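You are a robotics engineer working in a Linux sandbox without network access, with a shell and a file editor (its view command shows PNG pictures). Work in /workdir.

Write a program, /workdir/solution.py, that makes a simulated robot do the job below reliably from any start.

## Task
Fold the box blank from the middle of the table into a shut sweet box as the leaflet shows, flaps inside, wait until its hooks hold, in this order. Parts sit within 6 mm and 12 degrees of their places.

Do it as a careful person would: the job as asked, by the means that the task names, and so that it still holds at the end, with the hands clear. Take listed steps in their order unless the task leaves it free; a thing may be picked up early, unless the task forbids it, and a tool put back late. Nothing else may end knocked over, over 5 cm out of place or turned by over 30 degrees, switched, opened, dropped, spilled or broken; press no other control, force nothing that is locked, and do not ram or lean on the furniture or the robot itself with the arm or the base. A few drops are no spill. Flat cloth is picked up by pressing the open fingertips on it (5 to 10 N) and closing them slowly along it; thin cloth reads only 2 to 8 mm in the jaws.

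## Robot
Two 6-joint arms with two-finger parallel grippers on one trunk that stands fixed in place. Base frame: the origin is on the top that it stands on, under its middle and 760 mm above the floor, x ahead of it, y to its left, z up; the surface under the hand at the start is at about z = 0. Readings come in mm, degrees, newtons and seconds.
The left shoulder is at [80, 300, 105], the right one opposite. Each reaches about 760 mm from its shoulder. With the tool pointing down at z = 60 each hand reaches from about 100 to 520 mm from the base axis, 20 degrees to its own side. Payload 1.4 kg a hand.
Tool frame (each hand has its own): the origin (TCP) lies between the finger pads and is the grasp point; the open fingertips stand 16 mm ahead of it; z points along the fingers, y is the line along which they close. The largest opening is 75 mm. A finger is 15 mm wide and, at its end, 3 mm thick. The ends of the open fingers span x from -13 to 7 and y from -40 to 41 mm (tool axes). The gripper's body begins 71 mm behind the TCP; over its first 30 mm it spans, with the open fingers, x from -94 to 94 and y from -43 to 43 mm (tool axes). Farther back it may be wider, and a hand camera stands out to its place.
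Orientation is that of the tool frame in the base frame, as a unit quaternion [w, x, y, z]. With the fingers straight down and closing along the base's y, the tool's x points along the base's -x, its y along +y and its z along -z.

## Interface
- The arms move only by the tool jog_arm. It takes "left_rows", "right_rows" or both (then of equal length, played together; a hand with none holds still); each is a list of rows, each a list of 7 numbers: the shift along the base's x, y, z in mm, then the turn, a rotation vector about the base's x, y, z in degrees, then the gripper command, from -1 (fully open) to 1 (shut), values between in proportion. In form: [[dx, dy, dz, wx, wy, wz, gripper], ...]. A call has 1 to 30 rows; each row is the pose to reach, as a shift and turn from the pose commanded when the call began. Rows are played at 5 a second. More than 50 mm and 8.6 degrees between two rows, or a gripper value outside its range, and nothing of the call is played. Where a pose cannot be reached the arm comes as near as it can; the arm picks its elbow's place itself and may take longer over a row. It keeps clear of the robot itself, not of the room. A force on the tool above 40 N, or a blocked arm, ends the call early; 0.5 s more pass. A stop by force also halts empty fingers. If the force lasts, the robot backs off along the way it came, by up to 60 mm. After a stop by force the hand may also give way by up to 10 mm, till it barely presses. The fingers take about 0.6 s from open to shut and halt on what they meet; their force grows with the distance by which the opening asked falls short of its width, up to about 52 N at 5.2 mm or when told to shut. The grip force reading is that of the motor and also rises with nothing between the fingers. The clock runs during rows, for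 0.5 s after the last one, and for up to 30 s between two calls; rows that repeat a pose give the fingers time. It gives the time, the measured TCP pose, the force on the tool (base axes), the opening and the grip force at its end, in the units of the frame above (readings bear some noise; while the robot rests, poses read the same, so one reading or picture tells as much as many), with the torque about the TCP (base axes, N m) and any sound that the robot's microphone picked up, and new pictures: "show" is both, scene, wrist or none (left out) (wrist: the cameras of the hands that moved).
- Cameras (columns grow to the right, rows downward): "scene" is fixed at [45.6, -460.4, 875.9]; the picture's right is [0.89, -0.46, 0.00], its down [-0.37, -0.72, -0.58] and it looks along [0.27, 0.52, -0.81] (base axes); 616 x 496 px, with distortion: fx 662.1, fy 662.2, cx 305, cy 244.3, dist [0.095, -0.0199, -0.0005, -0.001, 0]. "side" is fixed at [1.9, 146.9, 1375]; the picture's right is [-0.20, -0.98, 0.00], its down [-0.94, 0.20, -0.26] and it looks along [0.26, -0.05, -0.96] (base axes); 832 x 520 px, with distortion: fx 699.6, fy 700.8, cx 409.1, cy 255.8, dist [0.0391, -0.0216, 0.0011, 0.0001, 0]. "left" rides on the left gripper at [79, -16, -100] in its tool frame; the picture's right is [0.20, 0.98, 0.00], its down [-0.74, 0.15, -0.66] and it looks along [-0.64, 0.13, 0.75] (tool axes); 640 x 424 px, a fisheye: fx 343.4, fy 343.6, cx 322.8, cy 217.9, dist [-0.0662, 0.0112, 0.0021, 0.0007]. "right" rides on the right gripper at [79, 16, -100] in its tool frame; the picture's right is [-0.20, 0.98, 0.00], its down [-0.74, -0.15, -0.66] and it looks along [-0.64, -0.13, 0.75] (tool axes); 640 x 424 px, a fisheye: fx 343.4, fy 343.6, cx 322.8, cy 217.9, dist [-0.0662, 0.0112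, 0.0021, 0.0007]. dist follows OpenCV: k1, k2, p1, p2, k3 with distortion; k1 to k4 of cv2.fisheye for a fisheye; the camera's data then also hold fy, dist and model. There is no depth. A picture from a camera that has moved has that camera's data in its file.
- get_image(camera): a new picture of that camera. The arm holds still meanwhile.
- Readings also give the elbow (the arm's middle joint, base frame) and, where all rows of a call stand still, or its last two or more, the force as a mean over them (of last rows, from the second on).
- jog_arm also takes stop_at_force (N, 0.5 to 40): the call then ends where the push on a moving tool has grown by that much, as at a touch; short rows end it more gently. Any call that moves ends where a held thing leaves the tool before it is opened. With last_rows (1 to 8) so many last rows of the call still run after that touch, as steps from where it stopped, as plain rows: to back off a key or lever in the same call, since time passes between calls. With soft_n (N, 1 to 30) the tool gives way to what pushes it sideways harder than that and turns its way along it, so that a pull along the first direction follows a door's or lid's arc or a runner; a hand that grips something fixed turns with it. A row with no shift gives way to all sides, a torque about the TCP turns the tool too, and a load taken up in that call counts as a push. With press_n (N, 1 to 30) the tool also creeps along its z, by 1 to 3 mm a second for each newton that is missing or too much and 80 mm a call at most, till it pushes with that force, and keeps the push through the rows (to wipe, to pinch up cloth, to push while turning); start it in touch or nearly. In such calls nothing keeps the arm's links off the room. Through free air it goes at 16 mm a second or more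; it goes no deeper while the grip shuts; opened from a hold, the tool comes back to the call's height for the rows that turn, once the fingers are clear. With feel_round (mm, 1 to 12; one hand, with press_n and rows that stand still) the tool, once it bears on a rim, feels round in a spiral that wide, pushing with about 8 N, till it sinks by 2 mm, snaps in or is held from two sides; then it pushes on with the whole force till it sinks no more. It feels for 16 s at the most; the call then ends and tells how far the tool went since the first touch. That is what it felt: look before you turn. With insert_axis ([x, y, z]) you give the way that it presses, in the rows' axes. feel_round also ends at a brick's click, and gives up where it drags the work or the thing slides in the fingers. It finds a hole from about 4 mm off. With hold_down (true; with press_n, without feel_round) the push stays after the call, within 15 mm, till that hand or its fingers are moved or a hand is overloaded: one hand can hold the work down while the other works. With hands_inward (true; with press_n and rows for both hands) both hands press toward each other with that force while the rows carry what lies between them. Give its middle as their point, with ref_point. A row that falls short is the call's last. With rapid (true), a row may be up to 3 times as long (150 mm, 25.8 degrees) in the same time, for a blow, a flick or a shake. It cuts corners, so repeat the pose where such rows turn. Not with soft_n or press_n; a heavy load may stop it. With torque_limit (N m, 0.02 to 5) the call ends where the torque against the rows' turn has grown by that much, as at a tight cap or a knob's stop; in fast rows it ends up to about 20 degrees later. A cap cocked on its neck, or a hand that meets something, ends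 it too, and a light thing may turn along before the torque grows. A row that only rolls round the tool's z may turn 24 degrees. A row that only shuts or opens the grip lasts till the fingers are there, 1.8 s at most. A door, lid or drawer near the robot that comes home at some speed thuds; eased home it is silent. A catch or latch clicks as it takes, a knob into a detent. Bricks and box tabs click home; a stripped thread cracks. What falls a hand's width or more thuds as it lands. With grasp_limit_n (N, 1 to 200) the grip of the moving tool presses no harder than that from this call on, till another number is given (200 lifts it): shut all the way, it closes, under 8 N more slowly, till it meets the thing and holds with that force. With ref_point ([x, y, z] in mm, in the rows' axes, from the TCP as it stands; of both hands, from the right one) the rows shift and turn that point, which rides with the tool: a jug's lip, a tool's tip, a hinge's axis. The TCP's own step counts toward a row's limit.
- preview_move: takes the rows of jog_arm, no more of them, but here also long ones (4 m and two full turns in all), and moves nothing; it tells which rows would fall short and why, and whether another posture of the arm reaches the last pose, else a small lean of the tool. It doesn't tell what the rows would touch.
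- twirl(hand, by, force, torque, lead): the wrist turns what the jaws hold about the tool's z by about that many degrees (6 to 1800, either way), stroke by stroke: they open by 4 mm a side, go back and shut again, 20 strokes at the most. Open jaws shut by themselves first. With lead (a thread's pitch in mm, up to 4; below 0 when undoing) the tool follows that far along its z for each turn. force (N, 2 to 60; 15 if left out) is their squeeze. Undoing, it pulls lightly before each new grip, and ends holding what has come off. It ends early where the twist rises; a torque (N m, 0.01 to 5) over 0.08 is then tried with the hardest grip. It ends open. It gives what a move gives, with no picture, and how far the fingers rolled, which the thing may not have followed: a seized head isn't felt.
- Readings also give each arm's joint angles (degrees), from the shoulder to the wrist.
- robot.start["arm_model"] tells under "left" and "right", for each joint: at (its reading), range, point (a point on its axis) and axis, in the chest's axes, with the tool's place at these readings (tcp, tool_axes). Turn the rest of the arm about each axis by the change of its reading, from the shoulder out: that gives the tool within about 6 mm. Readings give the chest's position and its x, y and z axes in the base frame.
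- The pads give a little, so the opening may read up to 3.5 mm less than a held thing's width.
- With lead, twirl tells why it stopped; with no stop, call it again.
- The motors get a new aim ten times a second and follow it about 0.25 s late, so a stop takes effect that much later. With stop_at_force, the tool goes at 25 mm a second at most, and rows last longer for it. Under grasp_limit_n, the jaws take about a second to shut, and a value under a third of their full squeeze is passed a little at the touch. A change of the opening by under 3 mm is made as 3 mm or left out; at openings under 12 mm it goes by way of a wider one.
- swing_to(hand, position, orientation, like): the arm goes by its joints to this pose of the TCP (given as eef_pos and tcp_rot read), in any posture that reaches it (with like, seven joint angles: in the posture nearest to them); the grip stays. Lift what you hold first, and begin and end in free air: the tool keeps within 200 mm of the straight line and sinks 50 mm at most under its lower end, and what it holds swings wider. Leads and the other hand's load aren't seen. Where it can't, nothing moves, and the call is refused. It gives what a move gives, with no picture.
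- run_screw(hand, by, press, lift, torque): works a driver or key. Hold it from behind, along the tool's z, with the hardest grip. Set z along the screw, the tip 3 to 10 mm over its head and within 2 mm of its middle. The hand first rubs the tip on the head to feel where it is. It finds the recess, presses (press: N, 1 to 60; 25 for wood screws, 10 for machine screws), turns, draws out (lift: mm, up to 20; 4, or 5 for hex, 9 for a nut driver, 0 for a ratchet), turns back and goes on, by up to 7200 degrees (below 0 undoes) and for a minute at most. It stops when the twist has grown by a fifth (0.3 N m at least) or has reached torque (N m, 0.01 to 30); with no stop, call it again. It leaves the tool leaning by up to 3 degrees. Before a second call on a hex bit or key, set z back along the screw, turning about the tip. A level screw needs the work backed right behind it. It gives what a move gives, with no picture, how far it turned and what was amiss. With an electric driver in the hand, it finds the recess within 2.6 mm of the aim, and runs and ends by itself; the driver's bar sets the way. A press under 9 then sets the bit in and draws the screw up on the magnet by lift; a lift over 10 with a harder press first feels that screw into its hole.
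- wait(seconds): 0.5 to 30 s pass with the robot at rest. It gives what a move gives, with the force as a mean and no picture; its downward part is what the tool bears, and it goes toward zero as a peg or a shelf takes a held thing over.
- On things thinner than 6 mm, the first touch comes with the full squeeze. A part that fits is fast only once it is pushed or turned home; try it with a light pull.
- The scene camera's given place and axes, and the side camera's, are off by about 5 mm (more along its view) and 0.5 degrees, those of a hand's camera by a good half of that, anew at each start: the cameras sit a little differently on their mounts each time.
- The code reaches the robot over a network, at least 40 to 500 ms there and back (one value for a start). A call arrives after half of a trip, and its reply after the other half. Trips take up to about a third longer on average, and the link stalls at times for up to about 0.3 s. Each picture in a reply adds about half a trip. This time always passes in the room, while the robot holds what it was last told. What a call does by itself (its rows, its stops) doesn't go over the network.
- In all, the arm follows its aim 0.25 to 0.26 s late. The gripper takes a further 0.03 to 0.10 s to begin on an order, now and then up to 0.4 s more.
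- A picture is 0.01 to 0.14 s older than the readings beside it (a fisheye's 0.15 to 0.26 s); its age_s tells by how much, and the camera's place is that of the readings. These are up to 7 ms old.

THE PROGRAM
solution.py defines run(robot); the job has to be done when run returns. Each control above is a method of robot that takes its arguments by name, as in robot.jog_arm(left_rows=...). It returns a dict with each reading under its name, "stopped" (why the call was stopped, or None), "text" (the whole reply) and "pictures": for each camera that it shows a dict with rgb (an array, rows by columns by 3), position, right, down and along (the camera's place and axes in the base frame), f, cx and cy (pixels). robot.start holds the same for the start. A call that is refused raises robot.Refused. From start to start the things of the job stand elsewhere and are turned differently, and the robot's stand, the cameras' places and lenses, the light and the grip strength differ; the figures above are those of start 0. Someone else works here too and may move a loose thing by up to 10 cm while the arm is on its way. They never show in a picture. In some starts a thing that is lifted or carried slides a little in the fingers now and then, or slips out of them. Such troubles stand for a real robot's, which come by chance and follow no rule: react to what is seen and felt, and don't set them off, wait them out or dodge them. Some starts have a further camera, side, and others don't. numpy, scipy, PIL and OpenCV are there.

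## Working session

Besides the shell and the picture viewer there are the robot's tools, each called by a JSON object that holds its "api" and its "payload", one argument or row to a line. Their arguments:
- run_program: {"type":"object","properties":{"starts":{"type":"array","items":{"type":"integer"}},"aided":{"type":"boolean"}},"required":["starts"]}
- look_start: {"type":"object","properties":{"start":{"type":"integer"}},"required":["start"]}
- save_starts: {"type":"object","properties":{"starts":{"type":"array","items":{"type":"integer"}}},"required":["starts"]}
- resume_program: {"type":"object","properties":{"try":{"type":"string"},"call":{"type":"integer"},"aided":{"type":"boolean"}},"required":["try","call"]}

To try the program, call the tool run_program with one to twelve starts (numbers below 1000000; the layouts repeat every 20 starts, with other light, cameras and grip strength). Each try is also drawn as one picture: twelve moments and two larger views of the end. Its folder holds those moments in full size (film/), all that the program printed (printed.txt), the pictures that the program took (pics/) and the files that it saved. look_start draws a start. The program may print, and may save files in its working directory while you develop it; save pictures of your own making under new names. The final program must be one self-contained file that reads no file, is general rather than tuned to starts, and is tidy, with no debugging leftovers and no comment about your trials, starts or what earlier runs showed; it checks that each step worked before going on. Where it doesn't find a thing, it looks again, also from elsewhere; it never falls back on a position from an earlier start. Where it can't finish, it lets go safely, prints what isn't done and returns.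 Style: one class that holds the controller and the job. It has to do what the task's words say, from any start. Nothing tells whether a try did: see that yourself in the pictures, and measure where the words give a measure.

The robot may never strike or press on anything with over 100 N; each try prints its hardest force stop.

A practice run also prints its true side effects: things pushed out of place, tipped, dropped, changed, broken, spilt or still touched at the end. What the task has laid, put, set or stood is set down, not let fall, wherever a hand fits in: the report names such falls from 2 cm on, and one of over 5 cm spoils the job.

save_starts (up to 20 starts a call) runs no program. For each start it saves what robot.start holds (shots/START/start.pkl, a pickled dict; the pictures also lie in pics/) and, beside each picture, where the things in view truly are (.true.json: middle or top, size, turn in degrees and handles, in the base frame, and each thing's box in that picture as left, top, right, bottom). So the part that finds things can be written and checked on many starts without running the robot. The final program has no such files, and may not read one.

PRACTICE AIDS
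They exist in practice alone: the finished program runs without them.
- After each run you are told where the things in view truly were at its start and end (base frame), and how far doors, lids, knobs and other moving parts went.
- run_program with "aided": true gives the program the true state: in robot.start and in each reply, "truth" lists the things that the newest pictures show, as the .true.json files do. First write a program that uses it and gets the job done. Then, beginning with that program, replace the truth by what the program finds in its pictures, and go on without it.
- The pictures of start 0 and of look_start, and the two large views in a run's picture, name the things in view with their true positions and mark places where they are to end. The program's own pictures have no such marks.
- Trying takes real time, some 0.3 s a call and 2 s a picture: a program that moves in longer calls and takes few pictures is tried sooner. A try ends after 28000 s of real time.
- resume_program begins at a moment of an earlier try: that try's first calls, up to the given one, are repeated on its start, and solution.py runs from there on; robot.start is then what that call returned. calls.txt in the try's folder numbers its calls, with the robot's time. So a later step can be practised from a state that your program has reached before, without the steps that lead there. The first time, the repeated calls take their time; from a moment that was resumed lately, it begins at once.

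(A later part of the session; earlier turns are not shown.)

```bash
cd /workdir && wc -l dev/sol.py && cmp dev/sol.py solution.py && echo same && sed -n 1,420p dev/sol.py
```

```text
1237 dev/sol.py
same
"""Folds a sweet box from its blank with two arms.

A jointed model of the blank is fitted to the edges in the hand cameras' pictures, together with the
errors of both arms. Every fold is planned on that model and measured afterwards. When a step fails,
the robot lets go, finds the box again and goes on from the first step whose result is missing.
"""
import contextlib
import itertools

import cv2
import numpy as np
from scipy.sparse.csgraph import dijkstra
from scipy.spatial import KDTree
from scipy.spatial.transform import Rotation

# ---------------------------------------------------------------- geometry


def unit(v):
    v = np.asarray(v, float)
    return v / np.linalg.norm(v)


def rot(v):
    """Rotation matrix of a rotation vector in degrees."""
    return cv2.Rodrigues(np.radians(np.asarray(v, float)))[0]


def rotvec(R):
    return Rotation.from_matrix(R).as_rotvec(degrees=True)


def frame(R=np.eye(3), p=(0, 0, 0)):
    T = np.eye(4)
    T[:3, :3], T[:3, 3] = R, p
    return T


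def tool_frame(tip, z, x):
    """The frame at tip whose fingers point along z and whose camera side faces about x."""
    z, y = unit(z), unit(np.cross(z, x))
    return frame(np.column_stack([np.cross(y, z), y, z]), tip)


def turn_about(point, v):
    R = rot(v)
    return frame(R, point - R @ point)


def inv(T):
    return frame(T[:3, :3].T, -T[:3, :3].T @ T[:3, 3])


def carry(T, X):
    return np.asarray(X, float) @ T[:3, :3].T + T[:3, 3]


def back_off(T, distance):
    return T @ frame(p=[0, 0, -distance])


def raised(T, height):
    return frame(p=[0, 0, height]) @ T


def on_table(yaw, x, y):
    return frame(rot([0, 0, yaw]), [x, y, 0])


def filled(points):
    """The points of a convex body and points on the lines between them."""
    points, f = points[::1 + len(points) // 30], np.linspace(0, 0.5, 3)[:, None, None, None]
    return (f * points[:, None] + (1 - f) * points[None]).reshape(-1, 3)


def squared_up(M):
    U, _, V = np.linalg.svd(M)
    return U @ V


def twist(axis, point):
    """Motion of one degree about a line, as (rotation, shift of the origin)."""
    return np.radians(np.r_[axis, np.cross(point, axis)])


def shift(axis):
    return np.r_[0, 0, 0, axis]


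def sin(a):
    return np.sin(np.radians(a))


def cos(a):
    return np.cos(np.radians(a))


def project(cam, X):
    """Points in camera axes to pixels."""
    k, x, y, z = cam['dist'], X[..., 0], X[..., 1], X[..., 2]
    if cam['model'] == 'fisheye':
        r = np.hypot(x, y) + 1e-9
        t = np.arctan2(r, z)
        s = t * np.polyval([k[3], k[2], k[1], k[0], 1], t * t) / r
    else:
        z = np.maximum(z, 1)
        s = np.polyval([k[1], k[0], 1], np.minimum((x * x + y * y) / z ** 2, 1)) / z
    return np.stack([cam['f'] * x * s + cam['cx'], cam['fy'] * y * s + cam['cy']], -1)


def rays(cam, px):
    """Pixels to directions in camera axes."""
    k = cam['dist']
    a, b = (px[..., 0] - cam['cx']) / cam['f'], (px[..., 1] - cam['cy']) / cam['fy']
    d = t = np.hypot(a, b) + 1e-9
    fisheye = cam['model'] == 'fisheye'
    for _ in range(8):
        t = d / np.polyval([k[3], k[2], k[1], k[0], 1] if fisheye else [k[1], k[0], 1], t * t)
    t = t if fisheye else np.arctan(t)
    return np.stack([a / d * np.sin(t), b / d * np.sin(t), np.cos(t)], -1)


def sample(image, px, how=cv2.INTER_LINEAR):
    return cv2.remap(image, px[..., 0].astype(np.float32), px[..., 1].astype(np.float32), how)


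# ---------------------------------------------------------------- the blank
# Box axes: u along the floor, v toward the lid, z up. The end at +u is "R", that at -u is "L".
# A panel is (parent, point on its crease, outward direction, outline) on the flat blank.

def blank_panels():
    ear = [(113 + 11 * cos(a), 87 + 11 * sin(a)) for a in np.linspace(-45, 130, 7)]
    hook = [(90.3, 55.3), (130.5, 57), (130.5, 63.5), (117.5, 76), *ear, (103, 93.5), (90.3, 104)]

    def strip(u, v0, v1):
        return [(-u, v0), (u, v0), (u, v1), (-u, v1)]

    panels = {'floor': (None, (0, 0), (0, 1), strip(89, -54, 54)),
              'front': ('floor', (0, -54), (0, -1), strip(90.3, -54, -104)),
              'back': ('floor', (0, 54), (0, 1), strip(90.3, 54, 104.3)),
              'lid': ('back', (0, 104.3), (0, 1), strip(87, 104.3, 210.3)),
              'tuck': ('lid', (0, 210.3), (0, 1), strip(85.5, 210.3, 240))}
    at_each_end = {'end': ('floor', [(89, -53), (138, -53), (138, 53), (89, 53)]),
                   'fhook': ('front', [(u, -v) for u, v in hook]),
                   'bhook': ('back', hook),
                   'side': ('lid', [(87, 106), (124, 114.5), (124, 201.5), (87, 209.5)]),
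                   'corner': ('tuck', [(85.5, 211), (125.5, 218), (125.5, 238), (85.5, 240)])}
    for end, s in (('R', 1), ('L', -1)):
        for name, (parent, outline) in at_each_end.items():
            panels[name + end] = (parent, (s * outline[0][0], 0), (s, 0), [(s * u, v) for u, v in outline])
    return panels


PANELS = blank_panels()
PANEL = {name: i for i, name in enumerate(PANELS)}
PARENT = [PANEL.get(p[0], -1) for p in PANELS.values()]
HINGE = np.array([[*p[1], 0] for p in PANELS.values()], float)
AXIS = np.array([[p[2][1], -p[2][0], 0] for p in PANELS.values()], float)
OUTLINE = [np.array(p[3], float) for p in PANELS.values()]
CARRIED_BY = np.zeros((len(PANELS), len(PANELS)), bool)
for _i in range(1, len(PANELS)):
    CARRIED_BY[_i] = CARRIED_BY[PARENT[_i]] | (np.arange(len(PANELS)) == _i)
RIM, CREASE, SLIT = range(3)


def edge_points(step=4.0):
    """Points on all edges of the flat blank: panel, kind, place, tangent, inward direction."""
    rows = []

    def add(i, a, b, kind, inward):
        count, t = max(1, round(np.linalg.norm(b - a) / step)), unit(b - a)
        for f in (np.arange(count) + 0.5) / count:
            rows.append([i, kind, *(a + f * (b - a)), 0, *t, 0, -inward * t[1], inward * t[0], 0])

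    for i, P in enumerate(OUTLINE):
        Q = np.roll(P, -1, 0)
        inward = np.sign((P[:, 0] * Q[:, 1] - P[:, 1] * Q[:, 0]).sum())
        for a, b in zip(P, Q):
            on = [j for j in range(1, len(PANELS))
                  if abs(np.cross(np.c_[[a, b], [0, 0]] - HINGE[j], AXIS[j])).max() < 0.1]
            if not any(PARENT[j] == i for j in on):
                add(i, a, b, CREASE if i in on else RIM, inward)
    for (end, s), t in itertools.product((('R', 1), ('L', -1)), (1, -1)):
        add(PANEL['end' + end], np.array([110 * s, 27 * t]), np.array([128 * s, 41.7 * t]), SLIT, 1)
    r = np.array(rows)
    return r[:, 0].astype(int), r[:, 1].astype(int), r[:, 2:5], r[:, 5:8], r[:, 8:11]


EDGE_PANEL, EDGE_KIND, EDGE_PLACE, EDGE_TANGENT, EDGE_INWARD = edge_points()
GRID = [np.vstack([EDGE_PLACE[EDGE_PANEL == i][::2] * f + np.r_[P.mean(0), 0] * (1 - f) for f in (1, 0.7, 0.4)])
        for i, P in enumerate(OUTLINE)]
BORDER = [np.vstack([np.linspace([*a, 0], [*b, 0], 1 + int(np.linalg.norm(b - a) / 25), endpoint=False)
                     for a, b in zip(P, np.roll(P, -1, 0))]) for P in OUTLINE]
SPAN = [dict(lid=(-30, 93), tuck=(15, 100)).get(name, (-8, 96)) for name in PANELS]


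def panel_frames(box, angles):
    T = [box]
    for i in range(1, len(PANELS)):
        T.append(T[PARENT[i]] @ turn_about(HINGE[i], AXIS[i] * angles[i]))
    return np.array(T)


def on_lid(u, along, depth, lid):
    """Box axes of a point so far along the lid from its hinge and so deep under it."""
    return np.array([u, 54 - along * sin(lid) - depth * cos(lid), 51.5 + along * cos(lid) - depth * sin(lid)])


def first_hit(T, D):
    """How far the rays D go to the nearest panel (frames T in camera axes); inf for a miss."""
    best = np.full(len(D), np.inf)
    for F, a in zip(T, OUTLINE):
        o, d = -F[:3, 3] @ F[:3, :3], D @ F[:3, :3]
        t = -o[2] / np.where(abs(d[:, 2]) < 1e-9, 1e-9, d[:, 2])
        p = o[:2] + t[:, None] * d[:, :2]
        k = np.flatnonzero((t > 0) & (t < best) & (p > a.min(0)).all(1) & (p < a.max(0)).all(1))
        b, x, y = np.roll(a, -1, 0), p[k, :1], p[k, 1:]
        crossing = a[:, 0] + (y - a[:, 1]) * (b[:, 0] - a[:, 0]) / (b[:, 1] - a[:, 1] + 1e-9)
        k = k[(((a[:, 1] > y) != (b[:, 1] > y)) & (x < crossing)).sum(1) % 2 == 1]
        best[k] = t[k]
    return best


# ---------------------------------------------------------------- the robot

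HANDS = ('left', 'right')
SIDE = {'left': -1, 'right': 1}
END = {'left': 'L', 'right': 'R'}
OTHER = {'left': 'right', 'right': 'left'}
HOME = np.array([-90.0, 270, -15])  # yaw, x and y at which both hands reach all creases
FAR = 520  # the leaflet and the finished boxes stand beyond this x
ATTEMPTS = 10
JOINTS = [0, 1, 3, 4, 5, 6]
TIP = frame(p=(0, 0, 16))
OPEN = 75.0
BALL = np.array([unit(v) for v in itertools.product((-1, 0, 1), repeat=3) if any(v)])


def hand_hulls(width):
    """Convex parts of a hand, in the frame of its fingertips."""
    hulls = []
    for s in (1, -1):
        cuts = [[[x, s * (width / 2 + y), -back] for x, y in ((7, 0), (7, thick), (7 - wide, 0), (7 - wide, 0.6 * thick))]
                for back, wide, thick in ((0, 10, 1.7), (27, 34, 6.5), (50, 61, 16), (67, 98, 23), (88, 101, 23))]
        hulls += [np.array(a + b) for a, b in zip(cuts, cuts[1:])]
    return hulls + [np.array(list(itertools.product((-94, 10), (-45, 45), (-76, -116))), float)]


class Halt(Exception):
    """A step could not be done."""


class FellShort(Halt):
    """An arm would not go all of its way."""


# Parts of the estimated state: the box's pose and crease angles; for each arm its joint offsets,
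# the shift and tilt of its base and the mount of its camera.
POSE, ANGLES = slice(0, 6), slice(6, 21)
ARM = {'left': 21, 'right': 38}
MOUNT = {'left': 32, 'right': 49}
STATE = 55
CARD_Z = 1.2


class BoxFolder:
    def __init__(self, robot):
        self.robot = robot
        self.now = dict(robot.start)
        self.model = {}
        for hand in HANDS:
            m, chest = robot.start['arm_model'][hand], np.array(robot.start['chest position'])
            self.model[hand] = dict(
                at=np.array(m['at'])[JOINTS], range=np.array(m['range'])[JOINTS],
                point=np.array(m['point'])[JOINTS] + chest, axis=np.array([unit(m['axis'][j]) for j in JOINTS]),
                tool=frame(squared_up(np.array(m['tool_axes']).T), np.array(m['tcp']) + chest) @ TIP)
        self.aim = {hand: self.joints(hand) for hand in HANDS}
        self.width = {hand: OPEN for hand in HANDS}
        self.done = 0
        self.views = []
        self.prior = None
        self.x = np.zeros(STATE)
        self.x[3:6] = 310, 0, CARD_Z
        self.x[ANGLES] = [0, 35, 0, 0, 30] + [30] * 10
        arm = [2.5] * 6 + [7, 7, 7, 1, 1] + [0.4] * 3 + [3, 3, 4]
        self.P = np.diag(np.array([0.2, 0.2, 5, 12, 12, 0.3, 1e-3] + [20] * 14 + arm + arm) ** 2)

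    # ------------------------------------------------------------ kinematics

    def chain(self, hand, q):
        """Fingertip frame, and a point and the direction of each joint's axis."""
        m, T, points, axes = self.model[hand], np.eye(4), [], []
        for point, axis, angle in zip(m['point'], m['axis'], q - m['at']):
            points.append(carry(T, point))
            axes.append(T[:3, :3] @ axis)
            T = T @ turn_about(point, axis * angle)
        return T @ m['tool'], np.array(points), np.array(axes)

    def joints(self, hand):
        return np.array(self.now[hand + '_joint angles'])[JOINTS]

    def read_pose(self, hand):
        w, *xyz = self.now[hand + '_tcp_rot']
        return frame(Rotation.from_quat([*xyz, w]).as_matrix(), self.now[hand + '_eef_pos']) @ TIP

    def true_chain(self, hand, q, x=None):
        """Like chain, for where the arm truly is at the readings q."""
        c = (self.x if x is None else x)[ARM[hand]:]
        base = frame(p=c[6:9]) @ turn_about(self.model[hand]['point'][0], [c[9], c[10], 0])
        T, points, axes = self.chain(hand, q + c[:6])
        return base @ T, carry(base, points), axes @ base[:3, :3].T

    def pose(self, hand):
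        return self.true_chain(hand, self.joints(hand))[0]

    def solve(self, hand, goal, seed=None):
        """Joint readings that truly bring the fingertips to goal; None if out of reach."""
        low, high = (self.model[hand]['range'] + [1.5, -1.5]).T
        toward = goal[:2, 3] - self.model[hand]['point'][0, :2]
        heading = np.degrees(np.arctan2(toward[1], toward[0]))
        for q in [seed] if seed is not None else [[-heading, 10, 80, 50, 90, r] for r in (0, 90, -90)]:
            for _ in range(40):
                T, points, axes = self.true_chain(hand, np.array(q, float))
                miss = np.r_[goal[:3, 3] - T[:3, 3], 150 * np.radians(rotvec(goal[:3, :3] @ T[:3, :3].T))]
                if abs(miss).max() < 0.03:
                    return np.array(q, float)
                J = np.vstack([np.cross(axes, T[:3, 3] - points).T, 150 * axes.T])
                step = np.degrees(np.linalg.solve(J.T @ J + 25 * np.eye(6), J.T @ miss))
                q = np.clip(q + step * min(1, 25 / abs(step).max()), low, high)
        return None

    # ------------------------------------------------------------ seeing

    @property
    def box(self):
        return self.box_frame(self.x)

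    @staticmethod
    def box_frame(x):
        return frame(rot([x[0], x[1], 0]) @ rot([0, 0, x[2]]), x[3:6])

    def angle(self, name):
        return self.x[ANGLES][PANEL[name]]

    def loosen(self, index, spread, value=None):
        """Forgets what is known of one number of the state."""
        self.views = []
        self.P[index, :] = self.P[:, index] = 0
        self.P[index, index] = spread ** 2
        if value is not None:
            self.x[index] = value

    def expect(self, spread, **angles):
        for name, value in angles.items():
            self.loosen(ANGLES.start + PANEL[name], spread, value)

    def disturb(self, slide, turn, lift=0.3, tilt=0.3):
        """The box may have moved by so much."""
        for i, spread in ((0, tilt), (1, tilt), (5, lift)):
            self.loosen(i, spread, CARD_Z if i == 5 else 0)
        self.P[[2, 3, 4], [2, 3, 4]] += np.array([turn, slide, slide]) ** 2

    def camera(self, view, x):
        """A view's camera frame in state x, and the motion that each number of the state gives it."""
        name, C, motion = view['name'], view['given'], np.zeros((STATE, 6))
        if name in HANDS:
            (T, points, axes), i = self.true_chain(name, view['q'], x), MOUNT[name]
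            C = T @ inv(view['read']) @ C @ frame(rot(x[i:i + 3]), x[i + 3:i + 6])
            motion[ARM[name]:i + 6] = ([twist(a, p) for a, p in zip(axes, points)] + [shift(e) for e in np.eye(3)]
                                       + [twist(e, points[0]) for e in np.eye(3)[:2]]
                                       + [twist(e, C[:3, 3]) for e in C[:3, :3].T] + [shift(e) for e in C[:3, :3].T])
        return C, motion

    def make_view(self, name, cam):
        """A picture's colours and brightness, its likeness to card, and where the robot does not hide it."""
        view = dict(name=name, cam=cam, given=frame(
            squared_up(np.column_stack([cam['right'], cam['down'], cam['along']])), cam['position']))
        if name in HANDS:
            view.update(q=self.joints(name), read=self.read_pose(name))
        rgb = cam['rgb'].astype(np.float32)
        red, green, blue = cv2.split(np.log(cv2.GaussianBlur(rgb, (0, 0), 1.1) + 10))
        glare = np.clip((np.exp(np.minimum(red, green)) - 245) / 15, 0, 1)
        view['card'] = np.clip(((red + green) / 2 - blue) / 0.28, 0.48 * glare, 1)
        view['colours'] = cv2.split(cv2.GaussianBlur(rgb, (0, 0), 0.8))
        view['light'] = np.log(cv2.GaussianBlur(rgb.mean(2), (0, 0), 0.9) + 10)
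        free = view['free'] = np.zeros(red.shape, np.uint8)
        free[3:-3, 3:-3] = 1
        if name in HANDS:
            free &= cv2.circle(np.zeros_like(free), (round(cam['cx']), round(cam['cy'])), 335, 1, -1)
        to_camera = inv(self.camera(view, self.x)[0])
        for hand in HANDS:
            for part in self.body(hand, self.joints(hand), self.now[hand + '_width'])[:9 if hand == name else None]:
                X = carry(to_camera, filled(part))
                X = X[X[:, 2] > 0.1 * np.linalg.norm(X, axis=1)]
                if len(X) > 2:
                    hull = cv2.convexHull(project(cam, X).round().astype(np.int32))
                    cv2.fillConvexPoly(free, hull, 0)
                    cv2.polylines(free, [hull], True, 0, 21 if name in HANDS else 9)
        view['evidence'] = np.clip(3 * view['card'] - 1.3, -1, 1) * free
        return view

    @staticmethod
    def edge_scores(view, T, reach, wanted=True):
        """For the edge points in sight: how much the picture looks like such an edge, across it."""
        cam, R = view['cam'], T[EDGE_PANEL, :3, :3]
        X = np.einsum('nij,nj->ni', R, EDGE_PLACE) + T[EDGE_PANEL, :3, 3]
        p = project(cam, X)
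        along = project(cam, X + np.einsum('nij,nj->ni', R, EDGE_TANGENT)) - p
        inward = project(cam, X + np.einsum('nij,nj->ni', R, EDGE_INWARD)) - p
        scale, far = np.linalg.norm(along, axis=1) + 1e-9, np.linalg.norm(X, axis=1)
        along /= scale[:, None]
        n = along[:, ::-1] * [-1, 1]
        n *= np.where((inward * n).sum(1) < 0, 1, -1)[:, None]
        k = np.flatnonzero(wanted & (X[:, 2] > 0.3 * far) & (scale > 0.25)
                           & (sample(view['free'], p[:, None], cv2.INTER_NEAREST)[:, 0] > 0))
        k = k[first_hit(T, X[k]) > 1 - 2.5 / far[k]]
        if len(k) < 2:
            return None
        X, p, n, along, scale, kind = X[k], p[k], n[k], along[k], scale[k], EDGE_KIND[k]
        within, beyond, farther = np.isfinite(first_hit(T, rays(cam, np.vstack(
```

```bash
cd /workdir && sed -n 420,830p dev/sol.py
```

```text
        within, beyond, farther = np.isfinite(first_hit(T, rays(cam, np.vstack(
            [p + n * o for o in (-3, 2.5, min(reach, 6) + 1)])))).reshape(3, -1)
        outline = within & ~beyond & ~farther & (kind != SLIT)
        fold = ~within & beyond & farther & (kind == CREASE)
        across = np.arange(-reach - 3, reach + 3.5)
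        grid = (p[:, None, None] + n[:, None, None] * across[None, :, None, None]
                + (along * np.clip(1.4 * scale, 1, 3.5)[:, None])[:, None, None] * np.linspace(-1, 1, 5)[:, None])

        def profile(image):
            a = sample(image, grid.reshape(len(k), -1, 2)).reshape(len(k), -1, 5).mean(2)
            return {d: a[:, 3 + d:len(across) - 3 + d] for d in range(-3, 4)}

        c, light, free = profile(view['card']), profile(view['light']), profile(view['free'])
        colours = [profile(colour) for colour in view['colours']]
        jump = np.sqrt(sum((a[-1] - a[1]) ** 2 for a in colours))
        jump /= np.maximum(cv2.dilate(jump, np.ones((1, 5))), sum(a[-3] + a[3] for a in colours) / 75 + 1.2)
        step = 5 * jump * np.clip((c[-2] + c[-3] - c[2] - c[3]) / 2, -0.7, 0.7)
        ridge = light[0] - (light[-2] + light[2] + light[-3] + light[3]) / 4
        sharp = abs(light[-1] - light[1])
        on_card = (np.minimum(c[-3], c[3]) > 0.25) & (within & beyond)[:, None]
        inner = np.choose(kind[:, None], [np.maximum(1.5 * ridge - 0.5 * sharp, sharp) / 0.04,
                                          np.maximum(2.2 * ridge - 0.5 * sharp, 0.8 * sharp) / 0.03, -ridge / 0.03])
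        score = np.select([outline[:, None], fold[:, None], on_card], [step, -step, inner])
        score = np.maximum(score, 0) * (np.minimum(free[-3], free[3]) > 0.9)
        return dict(k=k, X=X, p=p, n=n, scale=scale, outline=outline | fold, inner=within & beyond, score=score)

    def find_edges(self, view, T, reach):
        """Adds how far from its expected place each edge point is seen, and a weight."""
        m = self.edge_scores(view, T, reach)
        if m:
            S, across = m['score'], np.arange(-reach, reach + 0.5)
            peak = np.zeros(S.shape, bool)
            peak[:, 1:-1] = (S[:, 1:-1] >= S[:, :-2]) & (S[:, 1:-1] > S[:, 2:])
            j = (np.minimum(S, 2.5 + 0.1 * S) * peak * np.exp(-(across / reach) ** 2)).argmax(1)
            i, j = np.arange(len(S)), np.clip(j, 1, len(across) - 2)
            a, b, c = S[i, j - 1], S[i, j], S[i, j + 1]
            m['offset'] = across[j] + np.clip(0.5 * (a - c) / np.minimum(a - 2 * b + c, -1e-6), -0.5, 0.5)
            m['weight'] = (np.where(m['outline'], 1, 0.7 if reach <= 6 else 0.25)
                           * (peak[i, j] & (b > 1)) * np.minimum(m['scale'], 1))
        return m

    def linearise(self, views, x, reach):
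        """Rows d(offset)/d(state, each camera's own wobble), offsets and weights."""
        panels = panel_frames(self.box_frame(x), x[ANGLES])
        box = ([twist(e, x[3:6]) for e in np.eye(3)] + [shift(e) for e in np.eye(3)]
               + [twist(F[:3, :3] @ a, carry(F, p)) for F, a, p in zip(panels, AXIS, HINGE)])
        out = []
        for i, view in enumerate(views):
            C, motion = self.camera(view, x)
            pivot, own = carry(C, [0, 0, 130]), slice(STATE + 6 * i, STATE + 6 * i + 6)
            C = frame(p=x[own][3:]) @ turn_about(pivot, x[own][:3]) @ C
            m = view['edges'] = self.find_edges(view, inv(C) @ panels, reach)
            view['panels'] = inv(C) @ panels
            if not m:
                continue
            g = np.stack([((project(view['cam'], m['X'] + 0.01 * e) - m['p']) * m['n']).sum(1) / 0.01
                          for e in np.eye(3)], 1) @ C[:3, :3].T
            h = np.hstack([np.cross(carry(C, m['X']), g), g])
            J = np.zeros((len(h), len(x)))
            J[:, :STATE] = -h @ motion.T
            J[:, :ANGLES.stop] = h @ np.array(box).T
            J[:, ANGLES] *= CARRIED_BY[EDGE_PANEL[m['k']]]
            J[:, own] = -h @ np.array([twist(e, pivot) for e in np.eye(3)] + [shift(e) for e in np.eye(3)]).T
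            out.append((J, m['offset'], m['weight']))
        return [np.concatenate(part) for part in zip(*out)]

    def fit(self, start, reaches):
        """The state that fits the views best, and its covariance."""
        views, wobble = self.views, np.zeros(6 * len(self.views))
        prior, x = np.r_[self.prior[0], wobble], np.r_[start, wobble]
        known = np.diag(np.r_[np.zeros(STATE), np.tile([0.3] * 3 + [0.9] * 3, len(views)) ** -2.0])
        known[:STATE, :STATE] = np.linalg.inv(self.prior[1])
        for reach in reaches:
            rows = self.linearise(views, x, reach)
            if not rows:
                return self.prior
            (J, offset, weight), spread, step = rows, max(reach / 4, 1), np.zeros(len(x))
            for widen in (2.5, 1, 1, 1, 1, 1):
                w = weight / (1 + ((offset - J @ step) / (widen * spread)) ** 2) ** 2 / (2 * spread) ** 2
                H = J.T @ (J * w[:, None]) + known
                step = np.linalg.solve(H, J.T @ (w * offset) - known @ (x - prior))
            x += step
        self.linearise(views, x, 4)
        return x[:STATE], np.linalg.inv(H)[:STATE, :STATE]

    def likeness(self, view, T):
        """How well panels at the frames T (camera axes) explain a view: by what they cover, and by their edges."""
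        cover = np.zeros_like(view['free'])
        for F, border in zip(T, BORDER):
            cv2.fillPoly(cover, [project(view['cam'], carry(F, border)).round().astype(np.int32)], 1)
        merit = view['evidence'][cover > 0].sum() * 0.01 * (np.linalg.norm(T[0, :3, 3]) / 300) ** 2
        m = self.edge_scores(view, T, 2)
        if m:
            merit += ((np.clip(m['score'].max(1), 0, 2) - 0.8) * np.minimum(m['scale'], 1)
                      * np.where(m['outline'], 1, 0.5 * m['inner'])).sum()
        return merit

    def scan_angles(self, x):
        """Tries each doubtful crease over its range and keeps the angle that explains the views best."""
        x = x.copy()
        angles, expected = x[ANGLES], self.prior[0][ANGLES]
        for i, spread in enumerate(np.sqrt(np.diag(self.prior[1])[ANGLES])):
            if spread < 4:
                continue
            trials = np.unique(np.clip([angles[i], *np.arange(-3 * spread, 3 * spread, 3.5) + expected[i]], *SPAN[i]))
            merits = []
            for angles[i] in trials:
                merits.append(sum(self.likeness(view, panel_frames(view['panels'][0], angles)) for view in self.views)
                              - ((angles[i] - expected[i]) / spread) ** 2)
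            angles[i] = trials[np.argmax(merits)]
        return x

    def absorb(self, views, start=None):
        """Updates the state from new views; gives the share of the edges that is seen where it should be."""
        if not self.views:
            self.prior = self.x.copy(), self.P.copy()
        self.views += views
        x, _ = self.fit(self.x if start is None else start, (20, 14, 10, 7, 5))
        self.x, self.P = self.fit(self.scan_angles(x), (7, 5, 4, 4))
        found = [((m['weight'] > 0) & (abs(m['offset']) < 2))[m['outline'] | m['inner'] & (EDGE_KIND[m['k']] != SLIT)]
                 for m in (view['edges'] for view in views) if m]
        return sum(f.sum() for f in found) / (10 + sum(map(len, found)))

    def search(self, view, span, turns):
        """Where the box's shadow on the table, as the camera casts it, best covers card: (score, yaw, x, y)."""
        C, cell, size = self.camera(view, self.x)[0], 3.0, 100
        count = size + round(span / cell)
        axis = np.arange(-count, count + 1) * cell
        X = carry(inv(C), np.dstack([*np.meshgrid(self.x[3] + axis, self.x[4] + axis), np.zeros((len(axis),) * 2)]))
        px = project(view['cam'], X)
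        evidence = sample(view['evidence'], px) * (X[..., 2] > 0.3 * np.linalg.norm(X, axis=2))
        places, best = axis[size:-size], (0.0, *self.x[2:5])
        for yaw in self.x[2] + np.array(turns):
            shadow = np.zeros((2 * size + 1,) * 2, np.uint8)
            for F, outline in zip(panel_frames(frame(rot([0, 0, yaw]), self.x[3:6]), self.x[ANGLES]), OUTLINE):
                ray = carry(F, np.c_[outline, np.zeros(len(outline))]) - C[:3, 3]
                ground = C[:2, 3] + ray[:, :2] * C[2, 3] / np.maximum(-ray[:, 2:], 10)
                cv2.fillPoly(shadow, [((ground - self.x[3:5]) / cell + size).round().astype(np.int32)], 1)
            inner, outer = cv2.erode(shadow, np.ones((11, 11))), cv2.dilate(shadow, np.ones((11, 11)))
            template = (2.0 * shadow - 0.7 * inner - outer).astype(np.float32)
            score = cv2.matchTemplate(evidence, template, cv2.TM_CCORR)
            row, column = np.unravel_index(score.argmax(), score.shape)
            best = max(best, (score.max(), yaw, self.x[3] + places[column], self.x[4] + places[row]))
        return best

    def rough_state(self, views):
        """The likeliest state in which each view shows the box where a search of that view finds it."""
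        to_place = np.zeros((3, 6))
        to_place[0, 2] = np.degrees(1)
        to_place[1:] = np.array([np.r_[np.cross(self.x[3:6], e), e] for e in np.eye(3)[:2]])
        J = np.vstack([-to_place @ self.camera(view, self.x)[1].T for view in views])
        J[:, 2:5] = np.tile(np.eye(3), (len(views), 1))
        miss = np.concatenate([self.search(view, 70, range(-15, 16, 3))[1:] - self.x[2:5] for view in views])
        return self.x + self.P @ J.T @ np.linalg.solve(J @ self.P @ J.T + np.diag([2, 9, 9] * len(views)), miss)

    def new_views(self, cameras):
        self.call('wait', seconds=0.5)
        return [self.make_view(name, self.call('get_image', camera=name)['pictures'][name]) for name in cameras]

    @contextlib.contextmanager
    def tentatively(self):
        """Takes back what was learnt if a halt follows."""
        before = self.x.copy(), self.P.copy(), []
        try:
            yield
        except Halt:
            self.x, self.P, self.views = before
            raise

    def measure(self, views, start=None):
        """Measures the box in these views; halts if it is not about where it should be."""
        with self.tentatively():
            if self.absorb(views, start) < 0.44:
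                raise Halt('the box is not seen where it should be')

    def look(self, *hands):
        self.measure(self.new_views(hands))

    def confirm(self, **least):
        for name, angle in least.items():
            if self.angle(name) < angle:
                raise Halt(f'the crease "{name}" is seen at {self.angle(name):.0f} degrees only')

    # ------------------------------------------------------------ moving

    def call(self, tool, **arguments):
        try:
            reply = getattr(self.robot, tool)(**arguments)
        except self.robot.Refused as refusal:
            raise Halt(f'a call was refused: {refusal}') from refusal
        self.now.update(reply)
        return reply

    def aimed(self, hand):
        return self.true_chain(hand, self.aim[hand])[0]

    def play(self, steps, hold=0):
        """Plays steps, for each hand a list of (joints, opening), and stays for hold more rows."""
        steps = {hand: s + s[-1:] * (hold + max(map(len, steps.values())) - len(s)) for hand, s in steps.items()}
        for first in range(0, max(map(len, steps.values())), 30):
            rows = {}
            for hand, s in steps.items():
                A = self.chain(hand, self.aim[hand])[0] @ inv(TIP)
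                poses = [(self.chain(hand, q)[0] @ inv(TIP), w) for q, w in s[first:first + 30]]
                rows[hand + '_rows'] = [np.r_[T[:3, 3] - A[:3, 3], rotvec(T[:3, :3] @ A[:3, :3].T),
                                              np.clip(1 - 2 * w / OPEN, -1, 1)].tolist() for T, w in poses]
            reply = self.call('jog_arm', show='none', **rows)
            for hand, s in steps.items():
                self.aim[hand], self.width[hand] = s[first:first + 30][-1]
            if reply['stopped'] or 'out of reach' in reply['text']:
                self.aim.update({hand: self.joints(hand) for hand in steps})
                raise Halt(reply['stopped']) if reply['stopped'] else FellShort('an arm fell short of its way')

    def move(self, paths, speed=12, turn=6, hold=0):
        """Takes the hands through their way points (frame, opening) in straight lines, at speed mm a row."""
        paths = {hand: [(self.aimed(hand), self.width[hand])] + list(path) for hand, path in paths.items()}
        steps = {hand: [(self.aim[hand], self.width[hand])] for hand in paths}
        for k in range(1, max(map(len, paths.values()))):
            legs = {hand: (*path[min(k, len(path)) - 1], *path[min(k, len(path) - 1)]) for hand, path in paths.items()}
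            count = max(int(np.ceil(max(np.linalg.norm(B[:3, 3] - A[:3, 3]) / speed, abs(b - a) / (2 * speed), 1,
                                        np.linalg.norm(rotvec(B[:3, :3] @ A[:3, :3].T)) / turn)))
                        for A, a, B, b in legs.values())
            for (hand, (A, a, B, b)), f in itertools.product(legs.items(), np.arange(1, count + 1) / count):
                T = frame(rot(f * rotvec(B[:3, :3] @ A[:3, :3].T)) @ A[:3, :3], A[:3, 3] + f * (B[:3, 3] - A[:3, 3]))
                q = self.solve(hand, T, steps[hand][-1][0])
                if q is None:
                    raise Halt(f'the {hand} hand cannot reach {T[:3, 3].round()}')
                steps[hand].append((q, a + f * (b - a)))
        self.play({hand: s[1:] for hand, s in steps.items()}, hold)

    def room(self, hand, q):
        """How far a posture is from the joints' ends (degrees) and from the robot's body (thirds of mm)."""
        if q is None:
            return -1
        T, points, _ = self.chain(hand, q)
        low, high = self.model[hand]['range'].T
        eye, wrist = carry(T, [[89, 0, -127], [-44, 0, -140]])
        trunk = np.linalg.norm(np.vstack([points[3:], eye, wrist])[:, :2], axis=1).min() - 75
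        own_arm = np.linalg.norm(eye - np.vstack([np.linspace(points[0], points[1], 3),
                                                  np.linspace(points[1], points[2], 9)]), axis=1).min() - 85
        return min((q - low).min(), (high - q).min(), trunk / 3, own_arm / 3)

    def body(self, hand, q, width):
        """Convex parts of a hand (the first nine) and of its camera and arm, as points in the base frame."""
        T, points, _ = self.true_chain(hand, q)
        eye, wrist = carry(T, [[89, 18 * SIDE[hand], -127], [-44, 0, -135]])
        links = [*points, wrist]
        return ([carry(T, h) for h in hand_hulls(width)]
                + [np.vstack([eye + 22 * BALL, carry(T, [0, 0, -130]) + 10 * BALL])]
                + [np.vstack([a + 40 * BALL, b + 40 * BALL]) for a, b in zip(links, links[1:])])

    def risk_gauge(self, hand, width, shyness=1):
        """A function that tells how near a posture comes to the box, the other arm and the room; 0 if far."""
        shape = np.vstack([filled(hull) for hull in hand_hulls(width)])
        shape = shape[np.unique((shape / 12).round(), axis=0, return_index=True)[1]]
        box = KDTree(np.vstack(list(map(carry, panel_frames(self.box, self.x[ANGLES]), GRID))))
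        other = KDTree(np.vstack(list(map(filled, self.body(OTHER[hand], self.aim[OTHER[hand]], self.width[OTHER[hand]])))))

        def risk(q):
            T, points, _ = self.true_chain(hand, q)
            eye, wrist = carry(T, [[89, 18 * SIDE[hand], -127], [-44, 0, -135]])
            arm = np.linspace(points[2:], [*points[3:], wrist], 6).reshape(-1, 3)
            spots = np.vstack([carry(T, shape), eye, arm])
            radii = np.r_[np.full(len(shape), 3), 22, np.full(len(arm), 38)]
            gaps = [*(things.query(spots, distance_upper_bound=100)[0] for things in (other, box)),
                    spots[:, 2] + 10, np.maximum(FAR - spots[:, 0], spots[:, 2] - 260) + 12]
            gaps = np.r_[(np.array(gaps) - radii).min(1), 10 + 5 * self.room(hand, q)]
            return (np.maximum(25 - gaps, 0) ** 3).sum() / 80 + shyness * max(55 - gaps[0], 0) ** 2 / 40

        return risk

    def route(self, hand, goal, risk):
        """Joint stations up to goal: a short way through scattered postures that keeps clear of things."""
        ends, chance = [self.aim[hand], goal], np.random.default_rng(0)
        near = [self.solve(hand, raised(back_off(self.true_chain(hand, q)[0], back), up), q)
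                for q, back, up in itertools.product(ends, (0, 50, 110), (0, 70))]
        posts = ends + [q for q in near if q is not None]
        for a, b in chance.integers(len(posts), size=(80, 2)):
            between = posts[a] + chance.random() * (posts[b] - posts[a])
            posts.append(between + chance.normal([-8, -4, -12, 8, 0, 0], [12, 5, 10, 10, 10, 10]))
        posts = np.array(ends + [q for q in posts[2:] if self.room(hand, q) > 1])
        risks = np.array([risk(q) for q in posts])
        cost = abs(posts[:, None] - posts).max(2) + 10 + (risks[:, None] + risks) / 2
        tried, best = set(), (np.inf, [1, 0])
        while len(tried) < 150:
            before, way = dijkstra(cost, indices=0, return_predecessors=True)[1], [1]
            while way[-1]:
                way.append(before[way[-1]])
            legs = {(min(leg), max(leg)) for leg in zip(way, way[1:])}
            for a, b in legs - tried:
                count = 3 + int(abs(posts[a] - posts[b]).max() / 5)
                cost[[a, b], [b, a]] += sum(map(risk, np.linspace(posts[a], posts[b], count)[1:-1]))
            best = min(best, (sum(cost[leg] for leg in legs), way))
            if legs <= tried:
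                break
            tried |= legs
        return list(posts[best[1][-2::-1]])

    def joint_rows(self, hand, start, end):
        """Postures from start to end that are less than a row apart."""
        marks = [self.chain(hand, q)[0] for q in np.linspace(start, end, 25)]
        count = 24 * max(max(np.linalg.norm(B[:3, 3] - A[:3, 3]) / 36, np.linalg.norm(rotvec(B[:3, :3] @ A[:3, :3].T)) / 8)
                         for A, B in zip(marks, marks[1:]))
        return list(np.linspace(start, end, 2 + int(count))[1:])

    def travel(self, hand, T, width=OPEN):
        """Takes a hand through free air to the frame T; farther from the other arm if that is in the way."""
        goal = self.solve(hand, T)
        if goal is None:
            raise Halt(f'the {hand} hand cannot reach {T[:3, 3].round()}')
        for shyness in (1, 5, 25):
            stations = self.route(hand, goal, self.risk_gauge(hand, max(width, self.width[hand]), shyness))
            way = [q for leg in zip([self.aim[hand]] + stations, stations) for q in self.joint_rows(hand, *leg)]
            with contextlib.suppress(FellShort):
                return self.play({hand: list(zip(way, np.linspace(self.width[hand], width, len(way) + 1)[1:]))})
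        raise Halt(f'the {hand} hand finds no way to {T[:3, 3].round()}')

    # ------------------------------------------------------------ places at the box

    @property
    def level(self):
        return on_table(*self.x[2:5])

    def at(self, hand, tip, z, x):
        """A fingertip frame from box axes, in which +u is the hand's own end."""
        mirror = np.array([SIDE[hand], 1, 1])
        return self.level @ tool_frame(mirror * tip, mirror * z, mirror * x)

    def leaning(self, hand, tip, heading, lean):
        """Fingers that point down, leaning toward the lid (heading 0) or toward the other end (90)."""
        ahead, up = np.array([-sin(heading), cos(heading), 0]), np.array([0, 0, 1])
        return self.at(hand, tip, sin(lean) * ahead - cos(lean) * up, -cos(lean) * ahead - sin(lean) * up)

    def gripping(self, grip, **angles):
        """Where a grip (a panel and the fingertip frame on the flat blank) is, with creases at these angles."""
        A = [angles.get(name, self.angle(name)) for name in PANELS]
        return panel_frames(raised(self.level, CARD_Z), A)[PANEL[grip[0]]] @ grip[1]

    @staticmethod
    def flap_grip(hand, flap, u, v, lean):
        """A grip from the hand's own end on a flap there; lean turns the fingers toward the lid's edge."""
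        s = SIDE[hand]
        return flap + END[hand], tool_frame([s * u, v, 0], [-s * cos(lean), sin(lean), 0], [0, -1, 0])

    @staticmethod
    def front_grip(hand, u=35, lean=45, camera=1):
        """A grip on the front wall, with the camera toward the hand's own end (1) or the other (-1)."""
        s = SIDE[hand]
        return 'front', tool_frame([s * u, -80, 0], [-s * sin(lean), cos(lean), 0], [s * camera, 0, 0])

    @staticmethod
    def viewpoint(target, heading, lean, distance):
        """The fingertip frame at which a hand's camera looks at target."""
        R = rot([0, 0, heading])
        T = tool_frame([0, 0, 0], R @ [sin(lean), 0, -cos(lean)], R @ [-cos(lean), 0, -sin(lean)])
        return frame(p=target - carry(T, [79, 0, -116] + distance * unit([-0.55, 0, 0.83]))) @ T

    def reaches(self, hand, *poses):
        return all(self.room(hand, self.solve(hand, T)) > 3 for T in poses)

    # ------------------------------------------------------------ handling

    def take(self, grips, lift=0, width=28, up=35, cameras=None):
        """Pinches panels after a close look; lift raises them by some degrees, so that a finger fits below."""
        def poses():
            return {hand: self.gripping(g, **{g[0]: self.angle(g[0]) + lift}) for hand, g in grips.items()}

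        for hand, T in poses().items():
            self.travel(hand, raised(back_off(T, 45 if up else 60), up))
        self.look(*cameras or grips)
        self.move({hand: [(back_off(T, 35), width), (T, width)] for hand, T in poses().items()}, speed=14)
        self.move({hand: [(T, 0)] for hand, T in poses().items()}, hold=2)
        self.expect(2, **{name: self.angle(name) + lift for name, _ in grips.values()})

    def swing(self, grips, down=0, **to):
        """Turns creases to these angles with the pinching hands, which press the box down by so many mm."""
        start = {name: self.angle(name) for name in to}
        count = 1 + int(max(abs(to[name] - start[name]) for name in to) / 12)
        way = [{name: start[name] + f * (to[name] - start[name]) for name in to} for f in np.linspace(0, 1, count + 1)]
        self.move({hand: [(raised(self.gripping(grip, **angles), -down), 0) for angles in way[1:]]
                   for hand, grip in grips.items()}, turn=7)
        self.expect(2, **to)

    def let_go(self, *hands, back=45, up=35):
        paths = {}
        for hand in hands:
            T, width = self.aimed(hand), max(self.width[hand], 24)
            paths[hand] = [(T, width)] * 3 + [(back_off(T, back), width), (raised(back_off(T, back), up), OPEN)]
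        self.move(paths, speed=18)
        self.disturb(2, 1.5, 1, 1)

    def park(self, hand):
        self.travel(hand, tool_frame([400, -330 * SIDE[hand], 135], [0.15, 0, -1], [-1, 0, 0]))

    def withdraw(self):
        """Lets go of whatever is held, as far as the arms allow, and parks both hands."""
        for hand in HANDS:
            with contextlib.suppress(Halt):
                self.move({hand: [(self.aimed(hand), max(self.width[hand], 24))]}, hold=3)
                self.let_go(hand)
        for hand in HANDS:
            with contextlib.suppress(Halt):
                self.park(hand)
                self.call('wait', seconds=1)
                if np.linalg.norm((self.pose(hand) - self.aimed(hand))[:3, 3]) > 3:
                    self.aim[hand] = self.joints(hand)

    # ------------------------------------------------------------ finding and placing the box

    def overlook(self, hand, heading):
        """Takes a hand's camera to where it sees the whole box from about this heading."""
```

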